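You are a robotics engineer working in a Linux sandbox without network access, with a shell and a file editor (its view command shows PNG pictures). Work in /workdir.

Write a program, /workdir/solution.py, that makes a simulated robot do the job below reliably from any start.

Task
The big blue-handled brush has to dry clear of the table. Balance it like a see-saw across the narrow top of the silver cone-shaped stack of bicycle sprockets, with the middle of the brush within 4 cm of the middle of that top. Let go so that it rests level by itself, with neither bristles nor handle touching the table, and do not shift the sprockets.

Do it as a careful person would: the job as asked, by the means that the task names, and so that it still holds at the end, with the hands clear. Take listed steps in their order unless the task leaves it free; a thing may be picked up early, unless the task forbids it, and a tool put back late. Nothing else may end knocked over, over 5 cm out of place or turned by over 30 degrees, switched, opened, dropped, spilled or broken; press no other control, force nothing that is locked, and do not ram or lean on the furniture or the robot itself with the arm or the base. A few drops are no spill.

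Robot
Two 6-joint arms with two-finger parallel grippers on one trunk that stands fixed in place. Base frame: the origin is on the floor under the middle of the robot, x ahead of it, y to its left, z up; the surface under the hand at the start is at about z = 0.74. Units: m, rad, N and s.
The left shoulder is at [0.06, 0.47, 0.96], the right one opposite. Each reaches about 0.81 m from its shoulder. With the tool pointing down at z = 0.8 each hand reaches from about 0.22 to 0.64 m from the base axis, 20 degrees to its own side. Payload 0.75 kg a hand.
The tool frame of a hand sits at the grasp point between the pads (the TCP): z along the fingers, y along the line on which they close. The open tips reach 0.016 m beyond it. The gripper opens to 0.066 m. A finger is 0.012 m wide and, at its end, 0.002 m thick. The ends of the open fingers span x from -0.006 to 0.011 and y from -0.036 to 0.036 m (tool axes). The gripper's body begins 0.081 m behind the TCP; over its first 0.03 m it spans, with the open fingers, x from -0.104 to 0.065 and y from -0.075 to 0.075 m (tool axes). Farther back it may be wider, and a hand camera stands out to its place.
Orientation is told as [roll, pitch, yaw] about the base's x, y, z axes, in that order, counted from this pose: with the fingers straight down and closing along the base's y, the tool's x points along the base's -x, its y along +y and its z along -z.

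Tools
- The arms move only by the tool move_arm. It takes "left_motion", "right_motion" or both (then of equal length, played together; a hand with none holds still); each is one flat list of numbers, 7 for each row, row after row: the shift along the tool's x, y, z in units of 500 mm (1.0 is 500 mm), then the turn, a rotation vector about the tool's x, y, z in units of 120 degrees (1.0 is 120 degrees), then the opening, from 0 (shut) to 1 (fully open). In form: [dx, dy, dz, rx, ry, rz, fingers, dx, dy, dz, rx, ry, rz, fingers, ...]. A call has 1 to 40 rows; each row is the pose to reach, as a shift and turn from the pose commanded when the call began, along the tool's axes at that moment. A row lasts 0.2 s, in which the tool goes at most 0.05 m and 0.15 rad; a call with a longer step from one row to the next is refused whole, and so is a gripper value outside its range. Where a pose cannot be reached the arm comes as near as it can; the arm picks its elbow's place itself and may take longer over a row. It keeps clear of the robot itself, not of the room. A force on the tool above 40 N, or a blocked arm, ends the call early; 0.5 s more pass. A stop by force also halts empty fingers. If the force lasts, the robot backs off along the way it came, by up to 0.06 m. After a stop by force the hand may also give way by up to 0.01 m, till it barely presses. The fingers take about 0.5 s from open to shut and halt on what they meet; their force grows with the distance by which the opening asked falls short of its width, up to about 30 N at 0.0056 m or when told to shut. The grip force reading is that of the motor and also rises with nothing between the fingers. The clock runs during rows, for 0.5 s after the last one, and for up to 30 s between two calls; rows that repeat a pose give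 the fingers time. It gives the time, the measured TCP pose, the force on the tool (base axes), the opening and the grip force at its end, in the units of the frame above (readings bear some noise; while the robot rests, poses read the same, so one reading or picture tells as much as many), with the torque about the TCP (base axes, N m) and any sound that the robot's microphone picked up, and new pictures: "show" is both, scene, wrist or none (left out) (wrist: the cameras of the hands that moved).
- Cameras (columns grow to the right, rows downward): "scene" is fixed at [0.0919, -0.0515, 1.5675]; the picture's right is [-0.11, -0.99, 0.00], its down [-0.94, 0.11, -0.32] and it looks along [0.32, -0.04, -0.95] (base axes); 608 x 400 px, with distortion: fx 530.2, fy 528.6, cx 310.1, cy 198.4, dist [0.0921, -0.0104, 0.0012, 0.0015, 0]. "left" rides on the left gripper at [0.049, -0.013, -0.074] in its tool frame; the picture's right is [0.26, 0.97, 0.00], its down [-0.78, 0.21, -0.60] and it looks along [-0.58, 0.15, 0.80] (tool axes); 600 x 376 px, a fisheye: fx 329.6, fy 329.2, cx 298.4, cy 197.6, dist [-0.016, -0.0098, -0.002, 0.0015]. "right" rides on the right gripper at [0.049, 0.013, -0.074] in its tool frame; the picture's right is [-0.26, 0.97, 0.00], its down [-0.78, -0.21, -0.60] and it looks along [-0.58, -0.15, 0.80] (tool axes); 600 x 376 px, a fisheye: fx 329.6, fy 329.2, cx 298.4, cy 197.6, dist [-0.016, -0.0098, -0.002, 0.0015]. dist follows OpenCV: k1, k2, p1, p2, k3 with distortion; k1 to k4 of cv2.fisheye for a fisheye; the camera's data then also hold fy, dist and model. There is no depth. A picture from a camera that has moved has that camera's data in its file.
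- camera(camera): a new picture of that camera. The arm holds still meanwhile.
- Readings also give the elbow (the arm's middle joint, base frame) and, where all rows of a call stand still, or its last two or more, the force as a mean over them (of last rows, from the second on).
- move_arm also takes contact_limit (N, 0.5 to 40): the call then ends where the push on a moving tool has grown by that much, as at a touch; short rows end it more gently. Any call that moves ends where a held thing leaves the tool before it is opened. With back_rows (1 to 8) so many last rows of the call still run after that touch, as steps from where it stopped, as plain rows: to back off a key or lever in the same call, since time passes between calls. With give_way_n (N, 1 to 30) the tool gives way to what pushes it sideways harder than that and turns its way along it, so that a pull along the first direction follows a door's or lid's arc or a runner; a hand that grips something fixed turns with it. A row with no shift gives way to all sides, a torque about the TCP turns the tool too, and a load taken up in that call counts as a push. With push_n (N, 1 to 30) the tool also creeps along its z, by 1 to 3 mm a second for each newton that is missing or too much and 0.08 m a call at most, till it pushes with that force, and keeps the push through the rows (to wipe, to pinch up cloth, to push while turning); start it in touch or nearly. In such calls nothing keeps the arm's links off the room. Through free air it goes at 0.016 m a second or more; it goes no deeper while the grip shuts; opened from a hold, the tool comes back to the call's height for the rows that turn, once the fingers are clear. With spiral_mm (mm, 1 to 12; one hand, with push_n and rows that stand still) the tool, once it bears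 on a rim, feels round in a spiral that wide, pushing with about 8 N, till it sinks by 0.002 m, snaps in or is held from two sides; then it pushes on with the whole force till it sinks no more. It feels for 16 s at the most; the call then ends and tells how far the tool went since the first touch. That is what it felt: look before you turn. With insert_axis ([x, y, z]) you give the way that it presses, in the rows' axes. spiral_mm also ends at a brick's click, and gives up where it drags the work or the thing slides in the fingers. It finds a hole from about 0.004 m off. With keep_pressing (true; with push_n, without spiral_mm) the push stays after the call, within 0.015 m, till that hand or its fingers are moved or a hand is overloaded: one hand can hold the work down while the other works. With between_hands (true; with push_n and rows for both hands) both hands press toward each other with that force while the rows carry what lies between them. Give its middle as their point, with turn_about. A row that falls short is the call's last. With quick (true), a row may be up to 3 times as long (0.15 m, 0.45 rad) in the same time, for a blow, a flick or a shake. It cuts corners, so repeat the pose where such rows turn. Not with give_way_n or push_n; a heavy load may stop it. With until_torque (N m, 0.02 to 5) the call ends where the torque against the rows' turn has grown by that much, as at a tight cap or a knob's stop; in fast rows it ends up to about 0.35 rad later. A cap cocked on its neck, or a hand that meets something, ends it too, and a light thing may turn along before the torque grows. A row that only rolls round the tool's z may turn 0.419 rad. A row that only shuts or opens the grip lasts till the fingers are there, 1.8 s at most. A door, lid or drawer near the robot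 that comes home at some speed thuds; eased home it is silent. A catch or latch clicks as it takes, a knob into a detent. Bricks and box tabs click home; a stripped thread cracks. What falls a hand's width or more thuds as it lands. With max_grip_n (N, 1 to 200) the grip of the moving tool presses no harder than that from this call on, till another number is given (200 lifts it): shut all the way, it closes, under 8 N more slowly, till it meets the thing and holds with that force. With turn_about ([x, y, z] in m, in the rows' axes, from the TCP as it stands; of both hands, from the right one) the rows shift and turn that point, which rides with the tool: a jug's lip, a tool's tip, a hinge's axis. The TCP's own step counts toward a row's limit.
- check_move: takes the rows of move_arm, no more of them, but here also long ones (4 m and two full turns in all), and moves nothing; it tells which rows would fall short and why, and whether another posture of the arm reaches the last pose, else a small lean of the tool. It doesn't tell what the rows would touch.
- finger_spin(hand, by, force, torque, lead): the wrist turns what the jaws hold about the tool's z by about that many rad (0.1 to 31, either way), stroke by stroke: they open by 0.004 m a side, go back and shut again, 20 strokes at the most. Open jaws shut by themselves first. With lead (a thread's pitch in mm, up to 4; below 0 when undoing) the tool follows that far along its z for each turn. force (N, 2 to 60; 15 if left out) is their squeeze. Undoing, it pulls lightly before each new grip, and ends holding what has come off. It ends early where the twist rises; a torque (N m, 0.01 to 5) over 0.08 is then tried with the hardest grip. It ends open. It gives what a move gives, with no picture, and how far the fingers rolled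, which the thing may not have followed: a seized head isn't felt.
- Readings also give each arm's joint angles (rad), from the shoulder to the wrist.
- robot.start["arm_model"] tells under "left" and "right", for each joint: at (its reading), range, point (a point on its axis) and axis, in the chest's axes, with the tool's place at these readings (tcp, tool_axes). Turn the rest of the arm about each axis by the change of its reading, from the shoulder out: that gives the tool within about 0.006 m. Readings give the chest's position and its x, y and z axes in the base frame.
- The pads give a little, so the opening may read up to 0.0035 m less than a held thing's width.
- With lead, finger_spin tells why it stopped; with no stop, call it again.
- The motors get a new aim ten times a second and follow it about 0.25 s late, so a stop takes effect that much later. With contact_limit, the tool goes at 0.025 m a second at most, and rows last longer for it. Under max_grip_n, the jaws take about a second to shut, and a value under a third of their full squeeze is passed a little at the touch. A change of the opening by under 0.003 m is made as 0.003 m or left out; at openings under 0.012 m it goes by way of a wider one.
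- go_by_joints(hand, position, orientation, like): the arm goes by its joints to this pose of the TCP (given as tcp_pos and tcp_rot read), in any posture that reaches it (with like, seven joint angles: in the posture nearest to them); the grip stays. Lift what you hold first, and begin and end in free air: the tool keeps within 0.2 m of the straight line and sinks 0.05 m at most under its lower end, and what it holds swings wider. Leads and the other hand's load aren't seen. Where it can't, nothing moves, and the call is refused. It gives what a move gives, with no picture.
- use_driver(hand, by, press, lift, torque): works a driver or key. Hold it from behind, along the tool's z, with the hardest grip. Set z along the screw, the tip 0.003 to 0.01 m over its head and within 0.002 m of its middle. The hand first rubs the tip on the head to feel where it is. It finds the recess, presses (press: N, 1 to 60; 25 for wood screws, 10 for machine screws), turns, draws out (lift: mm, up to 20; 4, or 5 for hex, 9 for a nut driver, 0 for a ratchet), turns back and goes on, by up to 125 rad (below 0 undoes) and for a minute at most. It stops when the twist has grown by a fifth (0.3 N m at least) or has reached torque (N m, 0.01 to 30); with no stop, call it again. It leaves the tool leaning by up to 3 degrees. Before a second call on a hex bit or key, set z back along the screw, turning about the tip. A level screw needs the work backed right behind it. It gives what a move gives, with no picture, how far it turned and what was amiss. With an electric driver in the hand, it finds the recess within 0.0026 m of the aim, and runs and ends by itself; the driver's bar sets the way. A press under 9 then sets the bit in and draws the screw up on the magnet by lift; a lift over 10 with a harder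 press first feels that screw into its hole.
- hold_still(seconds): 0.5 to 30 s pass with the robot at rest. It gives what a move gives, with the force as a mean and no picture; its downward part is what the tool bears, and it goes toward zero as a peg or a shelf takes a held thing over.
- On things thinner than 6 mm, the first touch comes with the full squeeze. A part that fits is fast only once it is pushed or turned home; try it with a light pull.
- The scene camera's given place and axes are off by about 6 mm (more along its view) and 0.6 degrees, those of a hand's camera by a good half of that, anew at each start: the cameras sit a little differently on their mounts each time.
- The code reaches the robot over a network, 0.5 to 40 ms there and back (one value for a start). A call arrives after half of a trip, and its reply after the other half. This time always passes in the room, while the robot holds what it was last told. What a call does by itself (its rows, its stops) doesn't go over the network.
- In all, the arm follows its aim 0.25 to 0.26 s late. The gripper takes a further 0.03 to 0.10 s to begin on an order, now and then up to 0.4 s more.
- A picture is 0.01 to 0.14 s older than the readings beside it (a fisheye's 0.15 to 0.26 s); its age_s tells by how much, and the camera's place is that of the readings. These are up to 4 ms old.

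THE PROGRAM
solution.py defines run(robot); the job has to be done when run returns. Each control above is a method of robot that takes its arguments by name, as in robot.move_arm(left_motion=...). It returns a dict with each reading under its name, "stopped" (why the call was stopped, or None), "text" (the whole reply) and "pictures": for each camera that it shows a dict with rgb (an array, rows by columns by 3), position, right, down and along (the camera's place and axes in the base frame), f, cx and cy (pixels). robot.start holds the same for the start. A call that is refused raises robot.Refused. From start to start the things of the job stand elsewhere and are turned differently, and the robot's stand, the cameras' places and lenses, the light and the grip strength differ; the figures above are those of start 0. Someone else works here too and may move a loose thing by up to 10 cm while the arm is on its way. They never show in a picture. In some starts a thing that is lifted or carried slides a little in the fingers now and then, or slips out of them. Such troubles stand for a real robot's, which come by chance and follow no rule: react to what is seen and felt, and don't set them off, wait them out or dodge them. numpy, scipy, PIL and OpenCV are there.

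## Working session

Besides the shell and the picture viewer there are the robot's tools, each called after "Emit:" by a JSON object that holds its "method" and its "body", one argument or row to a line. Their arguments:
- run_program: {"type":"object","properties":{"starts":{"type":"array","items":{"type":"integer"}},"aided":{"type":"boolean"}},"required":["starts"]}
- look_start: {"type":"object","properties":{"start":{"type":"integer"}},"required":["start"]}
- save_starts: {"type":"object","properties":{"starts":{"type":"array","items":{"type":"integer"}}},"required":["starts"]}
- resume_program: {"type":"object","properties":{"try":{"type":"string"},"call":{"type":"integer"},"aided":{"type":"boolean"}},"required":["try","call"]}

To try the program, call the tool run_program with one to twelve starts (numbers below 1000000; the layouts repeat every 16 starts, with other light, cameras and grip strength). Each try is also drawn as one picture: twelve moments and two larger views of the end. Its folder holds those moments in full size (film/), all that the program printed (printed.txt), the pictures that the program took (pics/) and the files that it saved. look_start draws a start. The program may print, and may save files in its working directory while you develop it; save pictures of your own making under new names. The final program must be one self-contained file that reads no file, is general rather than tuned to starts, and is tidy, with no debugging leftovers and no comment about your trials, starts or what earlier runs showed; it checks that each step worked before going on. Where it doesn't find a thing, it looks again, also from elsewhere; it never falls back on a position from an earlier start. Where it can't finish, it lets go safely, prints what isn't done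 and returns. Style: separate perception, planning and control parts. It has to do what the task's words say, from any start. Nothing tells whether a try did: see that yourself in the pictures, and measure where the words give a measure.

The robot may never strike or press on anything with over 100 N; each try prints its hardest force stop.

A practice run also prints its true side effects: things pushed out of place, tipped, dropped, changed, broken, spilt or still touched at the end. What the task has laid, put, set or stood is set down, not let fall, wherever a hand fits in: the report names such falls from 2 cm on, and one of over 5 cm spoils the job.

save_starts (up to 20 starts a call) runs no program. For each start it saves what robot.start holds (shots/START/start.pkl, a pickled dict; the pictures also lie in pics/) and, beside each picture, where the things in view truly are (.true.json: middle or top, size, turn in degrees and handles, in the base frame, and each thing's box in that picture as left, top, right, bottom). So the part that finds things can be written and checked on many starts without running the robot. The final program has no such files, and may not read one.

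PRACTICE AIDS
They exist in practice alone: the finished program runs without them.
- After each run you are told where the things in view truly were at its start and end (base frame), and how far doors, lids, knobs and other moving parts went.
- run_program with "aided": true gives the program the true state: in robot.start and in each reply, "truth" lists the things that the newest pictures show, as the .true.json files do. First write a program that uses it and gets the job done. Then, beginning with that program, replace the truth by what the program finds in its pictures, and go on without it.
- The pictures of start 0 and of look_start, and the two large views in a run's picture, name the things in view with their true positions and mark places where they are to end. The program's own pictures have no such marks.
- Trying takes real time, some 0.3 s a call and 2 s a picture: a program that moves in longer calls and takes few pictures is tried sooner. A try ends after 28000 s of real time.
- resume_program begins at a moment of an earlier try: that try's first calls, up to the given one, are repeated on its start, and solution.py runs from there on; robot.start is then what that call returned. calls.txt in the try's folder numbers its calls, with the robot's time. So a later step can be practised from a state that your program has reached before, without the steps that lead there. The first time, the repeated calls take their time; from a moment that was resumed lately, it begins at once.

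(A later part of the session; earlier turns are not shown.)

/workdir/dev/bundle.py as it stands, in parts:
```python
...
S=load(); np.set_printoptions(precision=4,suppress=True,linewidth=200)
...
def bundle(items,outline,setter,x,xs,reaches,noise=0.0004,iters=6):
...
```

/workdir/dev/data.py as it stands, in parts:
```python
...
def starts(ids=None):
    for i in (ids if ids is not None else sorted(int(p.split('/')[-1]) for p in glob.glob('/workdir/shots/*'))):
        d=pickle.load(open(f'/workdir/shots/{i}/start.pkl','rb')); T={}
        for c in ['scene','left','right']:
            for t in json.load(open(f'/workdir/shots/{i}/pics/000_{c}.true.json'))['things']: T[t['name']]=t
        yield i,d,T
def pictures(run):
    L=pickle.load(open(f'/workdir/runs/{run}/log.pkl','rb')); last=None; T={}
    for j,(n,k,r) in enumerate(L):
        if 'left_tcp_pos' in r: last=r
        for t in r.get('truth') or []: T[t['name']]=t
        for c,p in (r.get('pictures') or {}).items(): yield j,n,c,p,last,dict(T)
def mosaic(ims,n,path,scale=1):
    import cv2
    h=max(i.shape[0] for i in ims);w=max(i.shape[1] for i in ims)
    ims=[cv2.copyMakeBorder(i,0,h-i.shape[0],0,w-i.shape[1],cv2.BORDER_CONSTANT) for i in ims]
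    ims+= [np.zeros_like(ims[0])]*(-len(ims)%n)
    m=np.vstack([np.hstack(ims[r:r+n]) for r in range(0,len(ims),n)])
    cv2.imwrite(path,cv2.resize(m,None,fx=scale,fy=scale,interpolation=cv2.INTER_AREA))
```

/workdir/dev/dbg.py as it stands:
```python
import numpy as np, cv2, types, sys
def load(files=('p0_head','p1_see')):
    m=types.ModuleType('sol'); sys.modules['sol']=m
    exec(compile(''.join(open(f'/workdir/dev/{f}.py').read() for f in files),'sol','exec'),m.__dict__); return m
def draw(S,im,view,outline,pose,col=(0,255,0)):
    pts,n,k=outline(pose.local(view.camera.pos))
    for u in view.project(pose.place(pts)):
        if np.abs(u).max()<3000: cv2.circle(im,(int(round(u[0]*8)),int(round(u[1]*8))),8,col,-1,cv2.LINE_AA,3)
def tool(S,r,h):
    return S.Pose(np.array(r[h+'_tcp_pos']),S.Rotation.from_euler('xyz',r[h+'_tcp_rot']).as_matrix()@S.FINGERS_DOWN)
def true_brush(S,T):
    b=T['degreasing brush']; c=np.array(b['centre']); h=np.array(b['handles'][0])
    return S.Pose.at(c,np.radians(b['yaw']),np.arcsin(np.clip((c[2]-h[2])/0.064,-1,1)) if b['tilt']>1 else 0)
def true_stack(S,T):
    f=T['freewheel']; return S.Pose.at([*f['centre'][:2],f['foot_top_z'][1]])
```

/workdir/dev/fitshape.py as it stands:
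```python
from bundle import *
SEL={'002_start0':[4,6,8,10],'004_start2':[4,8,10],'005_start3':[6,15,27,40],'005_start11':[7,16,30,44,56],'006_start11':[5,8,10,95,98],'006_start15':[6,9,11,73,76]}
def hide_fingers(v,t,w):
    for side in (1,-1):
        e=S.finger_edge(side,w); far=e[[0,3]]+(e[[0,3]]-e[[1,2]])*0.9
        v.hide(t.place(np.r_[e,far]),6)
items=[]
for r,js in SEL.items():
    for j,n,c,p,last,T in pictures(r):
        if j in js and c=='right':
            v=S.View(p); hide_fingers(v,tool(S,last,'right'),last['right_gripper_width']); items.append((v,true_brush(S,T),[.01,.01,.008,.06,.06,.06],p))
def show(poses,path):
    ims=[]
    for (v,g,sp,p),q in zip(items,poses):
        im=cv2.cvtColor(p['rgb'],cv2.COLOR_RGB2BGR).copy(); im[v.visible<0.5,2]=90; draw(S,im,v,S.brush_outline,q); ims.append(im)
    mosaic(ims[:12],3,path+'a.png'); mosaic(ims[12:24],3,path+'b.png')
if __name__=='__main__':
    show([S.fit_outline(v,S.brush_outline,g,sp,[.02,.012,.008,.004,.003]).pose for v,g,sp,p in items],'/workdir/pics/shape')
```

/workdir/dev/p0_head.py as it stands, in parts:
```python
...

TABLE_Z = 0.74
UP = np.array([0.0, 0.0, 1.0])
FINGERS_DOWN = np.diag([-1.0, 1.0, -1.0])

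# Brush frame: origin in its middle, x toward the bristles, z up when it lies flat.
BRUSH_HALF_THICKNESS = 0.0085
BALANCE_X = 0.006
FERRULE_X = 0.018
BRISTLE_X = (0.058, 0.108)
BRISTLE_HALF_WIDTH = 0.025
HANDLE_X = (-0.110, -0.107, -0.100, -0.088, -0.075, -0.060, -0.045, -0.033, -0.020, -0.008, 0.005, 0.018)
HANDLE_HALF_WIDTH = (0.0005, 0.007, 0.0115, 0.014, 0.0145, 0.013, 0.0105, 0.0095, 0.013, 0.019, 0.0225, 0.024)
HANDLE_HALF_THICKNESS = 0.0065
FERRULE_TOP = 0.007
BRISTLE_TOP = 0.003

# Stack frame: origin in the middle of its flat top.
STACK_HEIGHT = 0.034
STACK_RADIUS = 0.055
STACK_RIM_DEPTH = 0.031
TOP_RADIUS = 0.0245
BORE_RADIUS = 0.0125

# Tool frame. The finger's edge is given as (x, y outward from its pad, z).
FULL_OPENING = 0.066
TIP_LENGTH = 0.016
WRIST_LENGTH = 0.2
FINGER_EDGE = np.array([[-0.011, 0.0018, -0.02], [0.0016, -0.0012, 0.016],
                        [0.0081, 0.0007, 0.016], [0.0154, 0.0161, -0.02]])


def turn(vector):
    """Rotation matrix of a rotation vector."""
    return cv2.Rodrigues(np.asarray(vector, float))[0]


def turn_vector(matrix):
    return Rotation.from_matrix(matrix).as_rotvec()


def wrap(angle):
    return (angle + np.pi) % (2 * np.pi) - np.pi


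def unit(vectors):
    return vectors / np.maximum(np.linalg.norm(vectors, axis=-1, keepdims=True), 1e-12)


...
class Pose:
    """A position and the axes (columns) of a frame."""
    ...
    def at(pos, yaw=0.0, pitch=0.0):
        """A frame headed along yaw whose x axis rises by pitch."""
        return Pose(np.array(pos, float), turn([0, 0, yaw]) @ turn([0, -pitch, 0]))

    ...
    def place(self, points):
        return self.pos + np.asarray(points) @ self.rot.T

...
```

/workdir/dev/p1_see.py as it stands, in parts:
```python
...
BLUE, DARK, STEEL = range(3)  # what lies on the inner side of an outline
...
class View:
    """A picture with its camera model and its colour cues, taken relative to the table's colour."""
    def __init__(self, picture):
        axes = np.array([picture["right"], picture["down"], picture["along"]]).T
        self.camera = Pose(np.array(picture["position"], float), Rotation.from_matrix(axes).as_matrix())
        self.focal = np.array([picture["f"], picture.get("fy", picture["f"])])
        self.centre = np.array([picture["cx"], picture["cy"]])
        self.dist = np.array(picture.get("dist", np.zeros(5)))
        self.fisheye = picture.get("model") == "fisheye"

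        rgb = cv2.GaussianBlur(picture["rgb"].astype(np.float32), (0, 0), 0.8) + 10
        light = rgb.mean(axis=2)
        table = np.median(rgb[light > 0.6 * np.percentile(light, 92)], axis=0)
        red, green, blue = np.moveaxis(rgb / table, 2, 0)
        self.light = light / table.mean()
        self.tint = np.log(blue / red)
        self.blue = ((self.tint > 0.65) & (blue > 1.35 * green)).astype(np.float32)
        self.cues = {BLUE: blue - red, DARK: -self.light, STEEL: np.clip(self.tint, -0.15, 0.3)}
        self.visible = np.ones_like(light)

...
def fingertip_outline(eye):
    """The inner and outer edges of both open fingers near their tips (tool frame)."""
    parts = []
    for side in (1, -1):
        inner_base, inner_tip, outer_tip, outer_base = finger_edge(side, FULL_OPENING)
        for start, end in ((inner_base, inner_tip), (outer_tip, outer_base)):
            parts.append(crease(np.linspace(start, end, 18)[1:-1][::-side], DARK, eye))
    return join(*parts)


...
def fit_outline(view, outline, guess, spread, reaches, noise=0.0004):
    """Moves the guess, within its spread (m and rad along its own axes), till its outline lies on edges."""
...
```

View /workdir/pics/shapea.png

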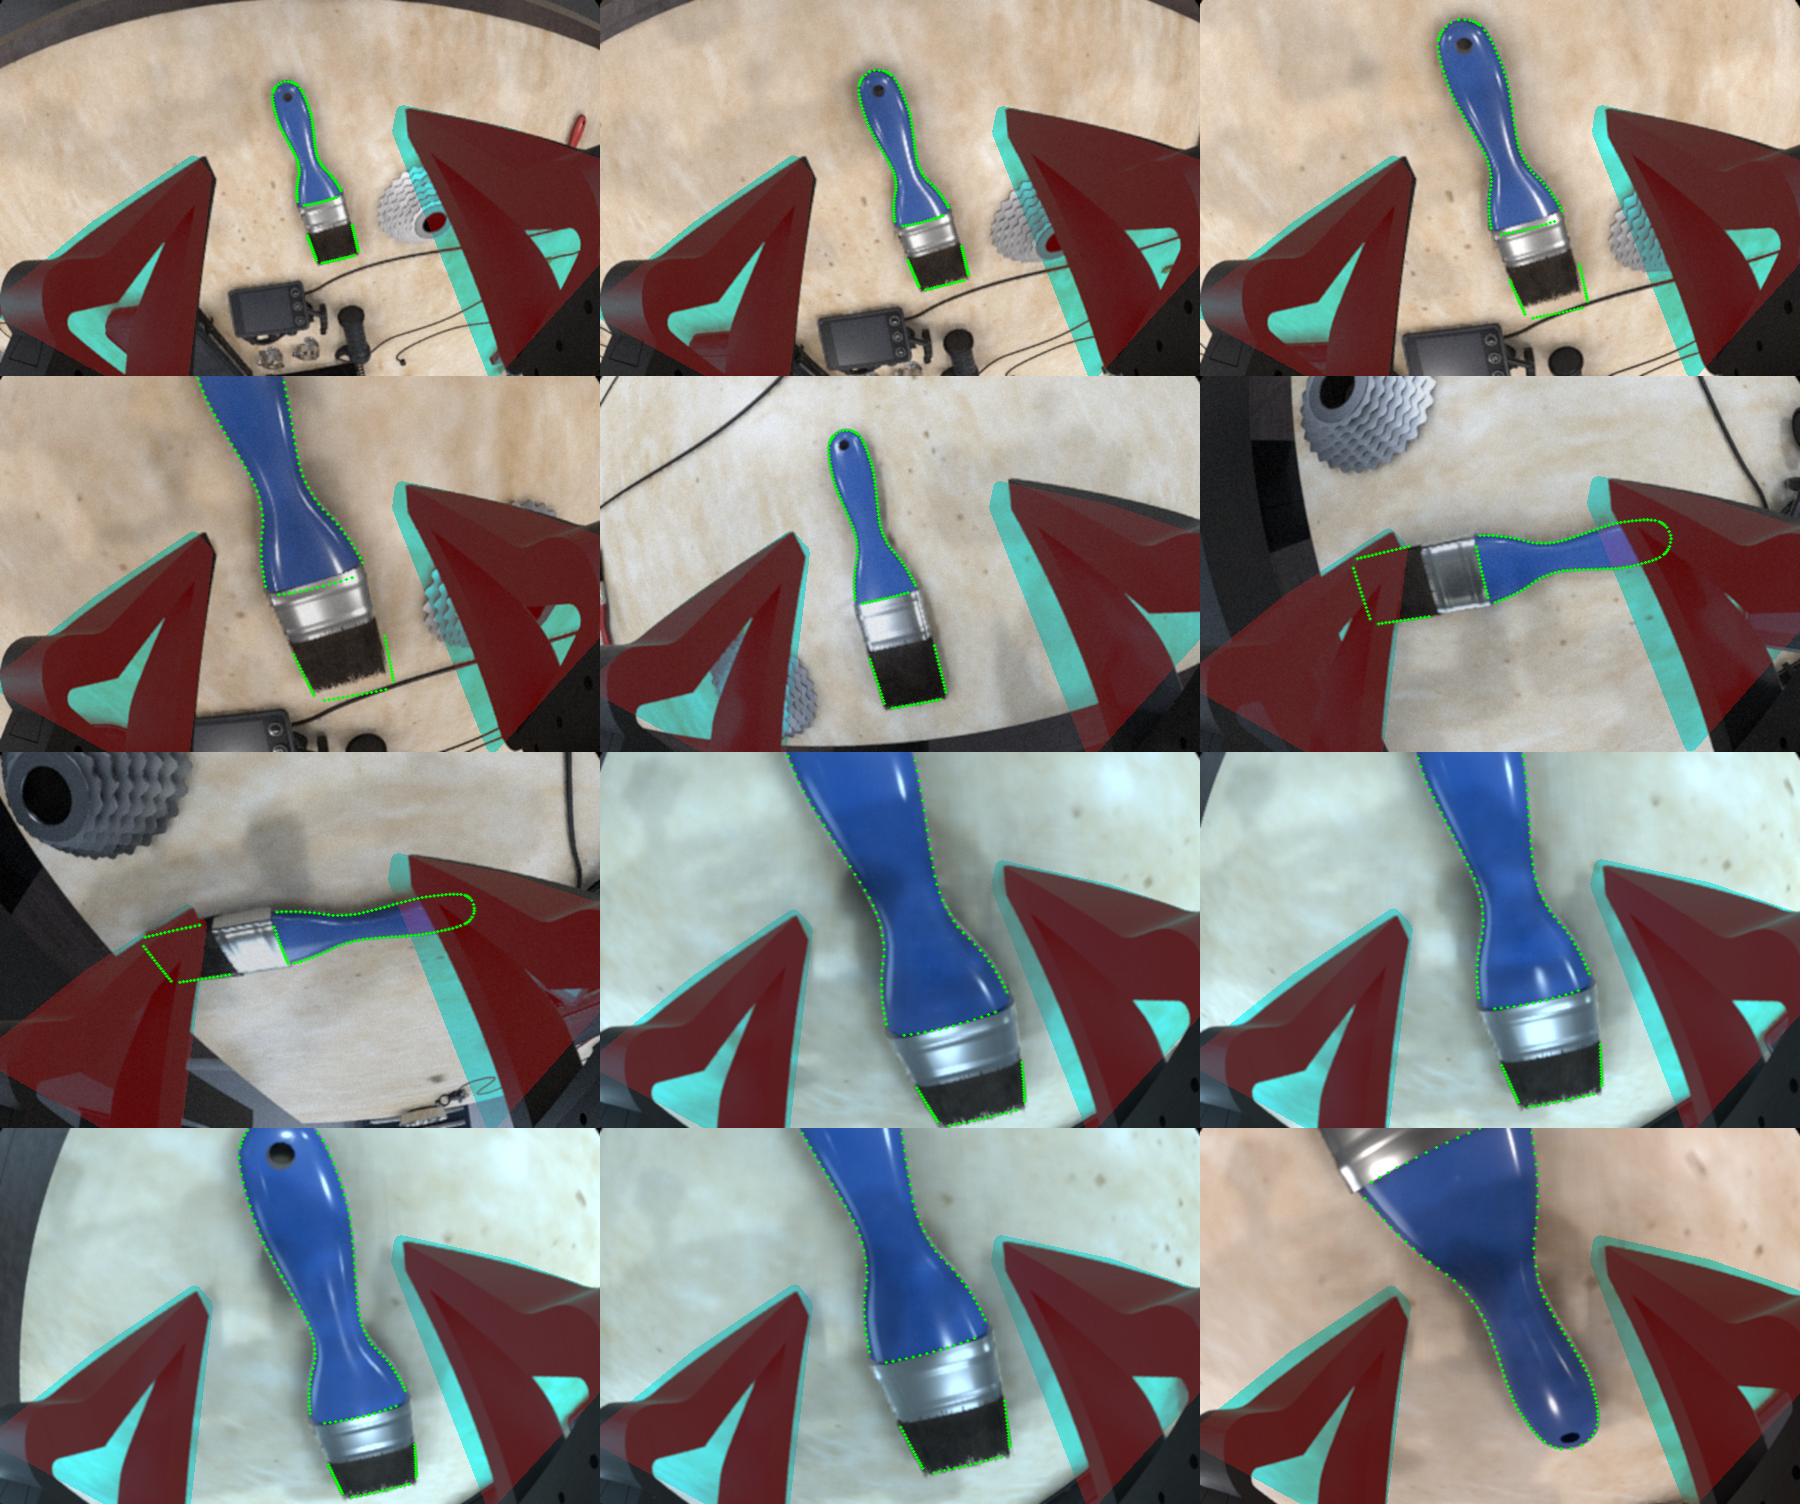

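```bash
cd /workdir/dev; python3 - <<'E'
import re
s=open('p0_head.py').read()
a=s.index('TABLE_Z = 0.74'); b=s.index('def turn(vector)')
s=s[:a]+'''TABLE_Z = 0.74
UP = np.array([0.0, 0.0, 1.0])

# Brush frame: origin in its middle, x toward the bristles, z up when it lies flat.
BRUSH_HALF_THICKNESS = 0.0085
BALANCE_X = 0.006
HANDLE_X = (-0.110, -0.107, -0.100, -0.088, -0.075, -0.060, -0.045, -0.033, -0.020, -0.008, 0.005, 0.018)
HANDLE_HALF_WIDTH = (0.0005, 0.0076, 0.0125, 0.0144, 0.0148, 0.0132, 0.0108, 0.0095, 0.0114, 0.0167, 0.0211, 0.0237)
HANDLE_HALF_THICKNESS = 0.0065
FERRULE_X = 0.0166
FERRULE_TOP = 0.0064
BRISTLE_X = (0.058, 0.1088)
BRISTLE_HALF_WIDTH = 0.0256
BRISTLE_TOP = 0.0022

# Stack frame: origin in the middle of its flat top.
STACK_HEIGHT = 0.034
STACK_RADIUS = 0.055
STACK_RIM_DEPTH = 0.031
TOP_RADIUS = 0.0245
BORE_RADIUS = 0.0125

# Hand frame: origin at the TCP, x ahead (away from the hand's camera), z up the fingers toward the wrist.
HAND_TO_TOOL = np.diag([-1.0, 1.0, -1.0])
FULL_OPENING = 0.066
TIP_LENGTH = 0.016
WRIST_LENGTH = 0.2
# A finger's edge as its camera sees it, with y counted outward from the pad.
FINGER_EDGE = np.array([[0.011, 0.0018, 0.02], [-0.0016, -0.0012, -0.016],
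                        [-0.0081, 0.0007, -0.016], [-0.0154, 0.0161, 0.02]])


'''+s[b:]
open('p0_head.py','w').write(s)
s=open('p1_see.py').read()
s=s.replace('''DARK: -self.light, STEEL''','''DARK: -without_cables, STEEL''')
s=s.replace('''        self.cues = {''','''        disc = cv2.getStructuringElement(cv2.MORPH_ELLIPSE, (9, 9) if self.fisheye else (5, 5))
        without_cables = cv2.morphologyEx(self.light, cv2.MORPH_CLOSE, disc)
        self.cues = {''')
s=s.replace('(tool frame)','(hand frame)')
open('p1_see.py','w').write(s)
s=open('dbg.py').read().replace('@S.FINGERS_DOWN','')
open('dbg.py','w').write(s)
E
cat > p3_move.py <<'E'


# ======================================================================================
# Control
# ======================================================================================

class Setback(Exception):
    """A step did not work out, so the job has to look again and plan anew."""


class Kinematics:
    """One arm's six moving joints, after the model that the robot gives at the start."""
    JOINTS = [0, 1, 3, 4, 5, 6]

    def __init__(self, start, side):
        model, chest = start["arm_model"][side], np.array(start["chest position"])
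        self.rest_angles = np.array(model["at"])[self.JOINTS]
        self.points = chest + np.array(model["point"])[self.JOINTS]
        self.axes = unit(np.array(model["axis"])[self.JOINTS])
        tool_axes = Rotation.from_matrix(np.array(model["tool_axes"]).T).as_matrix()
        self.rest_pose = Pose(chest + model["tcp"], tool_axes @ HAND_TO_TOOL)
        self.shoulder = self.points[1]

    def forward(self, angles):
        """The hand's pose and its Jacobian."""
        link, points, axes = Pose(np.zeros(3), np.eye(3)), [], []
        for point, axis, angle in zip(self.points, self.axes, angles - self.rest_angles):
            points.append(link.place(point))
            axes.append(link.rot @ axis)
            swing = turn(axis * angle)
            link = link @ Pose(point - swing @ point, swing)
        hand = link @ self.rest_pose
        return hand, np.hstack([np.cross(axes, hand.pos - points), axes]).T

    def inverse(self, pose, angles):
        for _ in range(30):
            hand, jacobian = self.forward(angles)
            error = np.r_[pose.pos - hand.pos, turn_vector(pose.rot @ hand.rot.T)]
            if np.abs(error).max() < 1e-5:
                break
            step = np.linalg.solve(jacobian.T @ jacobian + 1e-5 * np.eye(6), jacobian.T @ error)
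            angles = angles + step * min(1.0, 0.3 / np.abs(step).max())
        return angles

    def friction(self, angles):
        """Per joint: the lead that its aim needs to bear the arm's weight, and the further lead that makes it slip."""
        lever = np.linalg.norm((self.forward(angles)[0].place(0.1 * UP) - self.shoulder)[:2])
        sag = [0.0, 0.12 - 3.1 * lever, -0.4, 0.0, 0.0, 0.0]
        slip = [0.15, 0.32 + 1.62 * lever, 0.32, 0.14, 0.22, 0.18]
        return np.radians(sag), np.radians(slip)


class Arm:
    """Moves one hand along straight lines, leading each joint by what its sag and friction take."""
    ROW_SHIFT, ROW_TURN, ROWS_PER_CALL = 0.045, 0.14, 20

    def __init__(self, robot, side):
        self.robot, self.side = robot, side
        self.readings = robot.start
        self.model = Kinematics(robot.start, side)
        self.shoulder = self.model.shoulder
        self.aim = self.angles + self.model.friction(self.angles)[0]
        self.opening = 1.0

    @property
    def angles(self):
        return np.array(self.readings[f"{self.side}_joint angles"])[Kinematics.JOINTS]

    @property
    def pose(self):
        rot = Rotation.from_euler("xyz", self.readings[f"{self.side}_tcp_rot"]).as_matrix()
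        return Pose(np.array(self.readings[f"{self.side}_tcp_pos"]), rot)

    @property
    def width(self):
        return self.readings[f"{self.side}_gripper_width"]

    def move(self, target, stride=0.025):
        """One pass to the target, at stride metres a row."""
        first = angles = self.angles
        model_error = self.pose.inverse() @ self.model.forward(first)[0]
        sag, slip = self.model.friction(first)
        lean, aims = np.clip((self.aim - first - sag) / slip, -1, 1), []
        for pose in self._line(target, stride):
            previous, angles = angles, self.model.inverse(pose @ model_error, angles)
            lean = np.clip(lean + (angles - previous) / np.radians(0.08), -1, 1)
            sag, slip = self.model.friction(angles)
            aims.append(angles + sag + slip * lean)

        self._follow([self.model.forward(aim)[0] for aim in (self.aim, *aims)])
        sag, slip = self.model.friction(self.angles)
        neutral, slipped = self.angles + sag, np.abs(self.angles - first) > np.radians(0.4)
        self.aim = np.where(slipped, neutral + slip * lean, np.clip(aims[-1], neutral - slip, neutral + slip))

    def reach(self, target, stride=0.025, tolerance=0.0025):
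        """Moves to the target and corrects what is left."""
        for _ in range(3):
            self.move(target, stride)
            if np.linalg.norm(self.pose.pos - target.pos) < tolerance:
                return

    def grip(self, width):
        self.opening = min(width / FULL_OPENING, 1.0)
        self._send([[0.0] * 6] * 4)

    def picture(self):
        """A picture from the hand's camera, taken when the arm has come to rest."""
        self._send([[0.0] * 6], show="wrist")
        return self.readings["pictures"][self.side]

    def _line(self, target, stride):
        """Poses along the way. The hand turns the way round that keeps the wrist within its range."""
        start = self.pose
        twist = wrist_roll(self.shoulder, target) - wrist_roll(self.shoulder, start)
        tilt = turn_vector((turn(UP * (target.yaw - start.yaw)) @ start.rot).T @ target.rot)
        count = max(np.linalg.norm(target.pos - start.pos) / stride, (abs(twist) + np.linalg.norm(tilt)) / 0.12)
        for share in np.linspace(0, 1, int(count) + 2)[1:]:
            pos = start.pos + share * (target.pos - start.pos)
            swing = bearing(self.shoulder, pos) - bearing(self.shoulder, start.pos)
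            yield Pose(pos, turn(UP * (swing + share * twist)) @ start.rot @ turn(share * tilt))

    def _follow(self, aims):
        poses = aims[:1]
        for before, after in zip(aims, aims[1:]):
            shift, twist = after.pos - before.pos, turn_vector(before.rot.T @ after.rot)
            count = int(max(np.linalg.norm(shift) / self.ROW_SHIFT, np.linalg.norm(twist) / self.ROW_TURN)) + 1
            poses += [Pose(before.pos + share * shift, before.rot @ turn(share * twist))
                      for share in np.linspace(0, 1, count + 1)[1:]]
        for index in range(0, len(poses) - 1, self.ROWS_PER_CALL):
            steps = [poses[index].inverse() @ pose for pose in poses[index + 1:index + 1 + self.ROWS_PER_CALL]]
            self._send([[*HAND_TO_TOOL @ step.pos / 0.5, *HAND_TO_TOOL @ turn_vector(step.rot) / np.radians(120)]
                        for step in steps])

    def _send(self, rows, **options):
        options[f"{self.side}_motion"] = [float(value) for row in rows for value in (*row, self.opening)]
        self.readings = self.robot.move_arm(**options)
        if self.readings["stopped"]:
            self.aim = self.angles + self.model.friction(self.angles)[0]
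            raise Setback(f"the {self.side} arm stopped ({self.readings['stopped']})")
E
cat > p2_plan.py <<'E'


def bearing(shoulder, pos):
    return np.arctan2(pos[1] - shoulder[1], pos[0] - shoulder[0])


def wrist_roll(shoulder, hand):
    """How far the hand is turned from heading straight away from its shoulder."""
    return wrap(hand.yaw - bearing(shoulder, hand.pos))
E
cat > proxy.py <<'E'


# ---------------- development only ----------------
import pickle as _pickle
class _Proxy:
    def __init__(s,r): s.r=r; s.start=r.start; s.Refused=r.Refused; s.log=[('start',{},r.start)]; s.truth={}; s.upd(r.start)
    def upd(s,r):
        for t in r.get('truth') or []: s.truth[t['name']]=t
    def __getattr__(s,n):
        def f(**k):
            r=getattr(s.r,n)(**k); s.log.append((n,k,r)); s.upd(r); return r
        return f
_run=run
def run(robot):
    global PROXY
    PROXY=_Proxy(robot)
    try: _run(PROXY)
    finally: _pickle.dump(PROXY.log,open('log.pkl','wb'))
E
cat > e6.py <<'E'
def run(robot):
    arms=[Arm(robot,s) for s in ('left','right')]
    for a in arms:
        t=Pose.at([0.33,np.sign(a.shoulder[1])*0.47,0.93]); a.move(t,0.035); print(np.round((a.pose.pos-t.pos)*1000,1),end=' ')
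    robot.camera(camera='scene')
    for a in arms:
        s=np.sign(a.shoulder[1])
        t=Pose.at([0.30,s*0.12,0.95],0,-0.3); a.move(t,0.035); print(np.round((a.pose.pos-t.pos)*1000,1),end=' '); a.picture()
        t=Pose.at([0.33,s*0.47,0.93]); a.move(t,0.035)
E
cat p0_head.py p1_see.py p2_plan.py p3_move.py e6.py proxy.py > ../solution.py; python3 -c "import sys; sys.path.insert(0,'..'); import solution"
cat > fitstack.py <<'E'
from bundle import *
from fitshape import hide_fingers
SEL={'002_start0':[4,6],'004_start2':[4,8,10,13,15]}
items=[]
for r,js in SEL.items():
    for j,n,c,p,last,T in pictures(r):
        if j in js and c=='right':
            v=S.View(p); hide_fingers(v,tool(S,last,'right'),last['right_gripper_width']); items.append((v,true_stack(S,T),[.01,.01,.006,.05,.05,.001],p))
for i,d,T in starts():
    for c in ['scene','left','right']:
        p=d['pictures'][c]; v=S.View(p)
        if c!='scene': hide_fingers(v,tool(S,d,c),0.066)
        sp=[.01,.01,.006,.05,.05,.001] if c!='scene' else [.01,.01,.006,.01,.01,.001]
        f=S.fit_outline(v,S.stack_outline,true_stack(S,T),sp,[.02,.012,.008,.004,.003])
        if f.count>75: items.append((v,true_stack(S,T),sp,p))
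print(len(items))
def setter(x): S.STACK_RADIUS,S.STACK_RIM_DEPTH,S.BORE_RADIUS=x
x,ch=bundle([i[:3] for i in items],S.stack_outline,setter,np.array([.055,.031,.0125]),np.array([.003,.004,.003]),[.02,.012,.008,.004,.003],noise=0.0008)
print(np.array(ch).mean(0),np.array(ch).std(0))
ims=[]
for v,g,sp,p in items[:12]:
    f=S.fit_outline(v,S.stack_outline,g,sp,[.02,.012,.008,.004,.003],0.0008); print(round(f.support,2),f.count,end='; ')
    im=cv2.cvtColor(p['rgb'],cv2.COLOR_RGB2BGR).copy(); draw(S,im,v,S.stack_outline,f.pose); ims.append(im)
mosaic(ims,3,'/workdir/pics/stack.png')
E
python3 fitstack.py
```

```text
8
0 0.664 [0.0566 0.0301 0.0141]
1 0.504 [0.0569 0.0297 0.0145]
2 0.456 [0.0569 0.0294 0.0145]
3 0.333 [0.057  0.0294 0.0145]
4 0.338 [0.057  0.0294 0.0145]
5 0.342 [0.057  0.0292 0.0145]
[ 0.0003 -0.0004  0.0005  0.0018 -0.0334 -0.    ] [0.0059 0.0115 0.0053 0.0206 0.0281 0.    ]
0.64 29; 0.57 16; 0.58 15; 0.71 52; 0.74 43; 0.68 81; 0.78 71; 0.9 108; 
```

View /workdir/pics/stack.png

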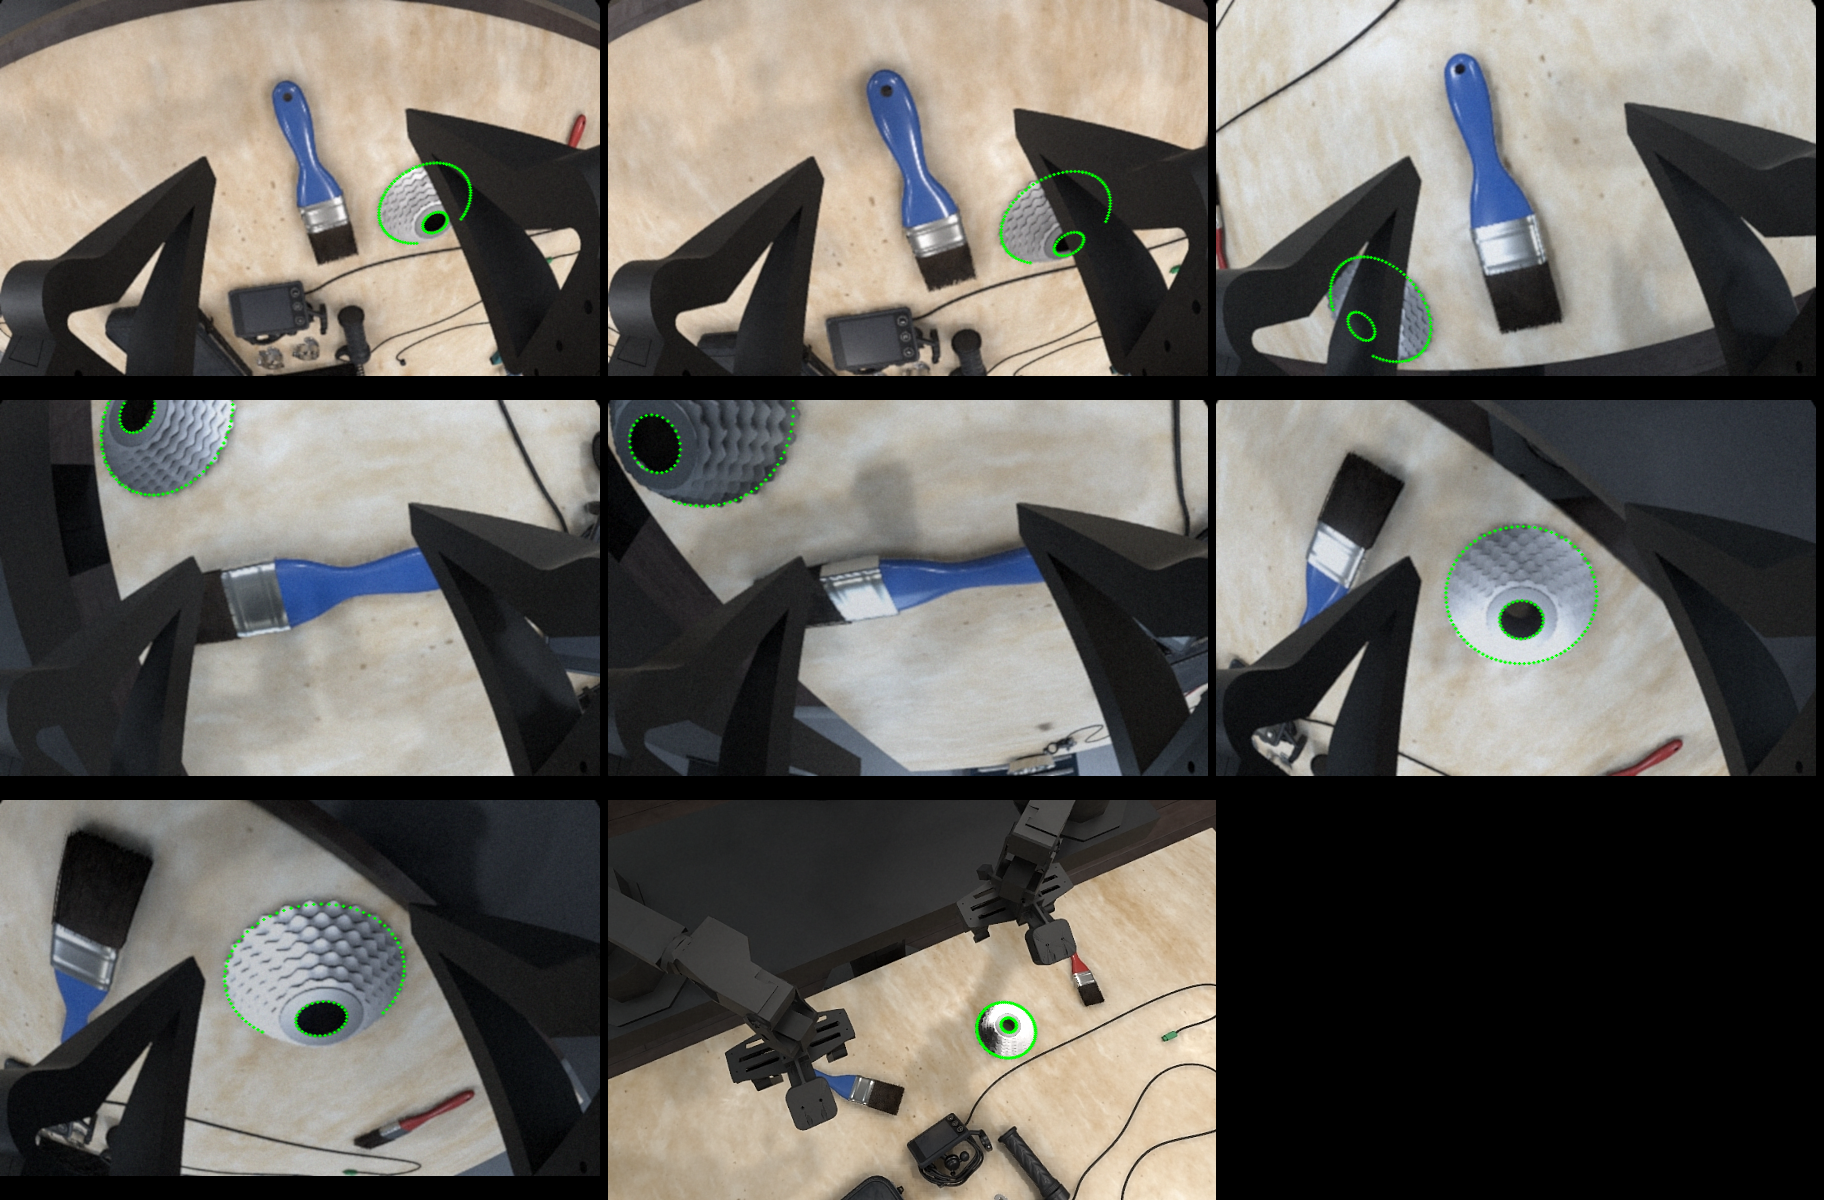

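```bash
cd /workdir/dev; python3 - <<'E'
s=open('p0_head.py').read()
s=s.replace('STACK_RADIUS = 0.055','STACK_RADIUS = 0.0565').replace('STACK_RIM_DEPTH = 0.031','STACK_RIM_DEPTH = 0.0295').replace('BORE_RADIUS = 0.0125','BORE_RADIUS = 0.0144')
open('p0_head.py','w').write(s)
E
cat p0_head.py p1_see.py p2_plan.py p3_move.py e6.py proxy.py > ../solution.py; cat ../shots/0/pics/000_scene.true.json | head -c 1500
```

```text
{"time_s": 0.0, "things": [{"name": "degreasing brush", "centre": [0.385, -0.129, 0.748], "size": [0.22, 0.051, 0.017], "yaw": 14.0, "tilt": 0, "foot_top_z": [0.74, 0.757], "handles": [[0.323, -0.145, 0.748]], "box": [296, 130, 366, 257]}, {"name": "freewheel", "centre": [0.425, 0.001, 0.757], "size": [0.049, 0.049, 0.034], "yaw": -92.0, "tilt": 0, "foot_top_z": [0.74, 0.774], "box": [237, 157, 267, 185]}, {"name": "freewheel sprockets", "centre": [0.425, 0.001, 0.752], "moves": "turns", "axis": [0.0, 0.0, 1.0], "pivot": [0.425, 0.001, 0.74], "now": 0.0, "shut_open": [0.0, 360.0], "box": [218, 146, 290, 213]}, {"name": "grease brush", "centre": [0.38, 0.22, 0.746], "size": [0.165, 0.038, 0.012], "yaw": -10.0, "tilt": 0, "foot_top_z": [0.74, 0.753], "handles": [[0.333, 0.228, 0.746]], "box": [103, 169, 140, 271]}, {"name": "plus key", "centre": [0.566, -0.154, 0.785], "handles": [[0.565, -0.154, 0.786]], "moves": "slides", "axis": [0.72, 0.1, -0.69], "now": -0.0, "shut_open": [0.0, 0.002], "box": [333, 78, 340, 87]}, {"name": "power key", "centre": [0.553, -0.156, 0.771], "handles": [[0.552, -0.156, 0.772]], "moves": "slides", "axis": [0.72, 0.1, -0.69], "now": -0.0, "shut_open": [0.0, 0.002], "box": [334, 90, 342, 97]}, {"name": "display lead", "centre": [0.573, -0.061, 0.752], "corners": [[0.621, -0.232, 0.78], [0.558, 0.44, 0.742], [0.523, 0.442, 0.742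], [0.571, -0.233, 0.749]], "top_z": 0.786, "box": [26, 42, 386, 159]}, {"name": "minus key", "centre": [0.54, -0.158, 0.757
```

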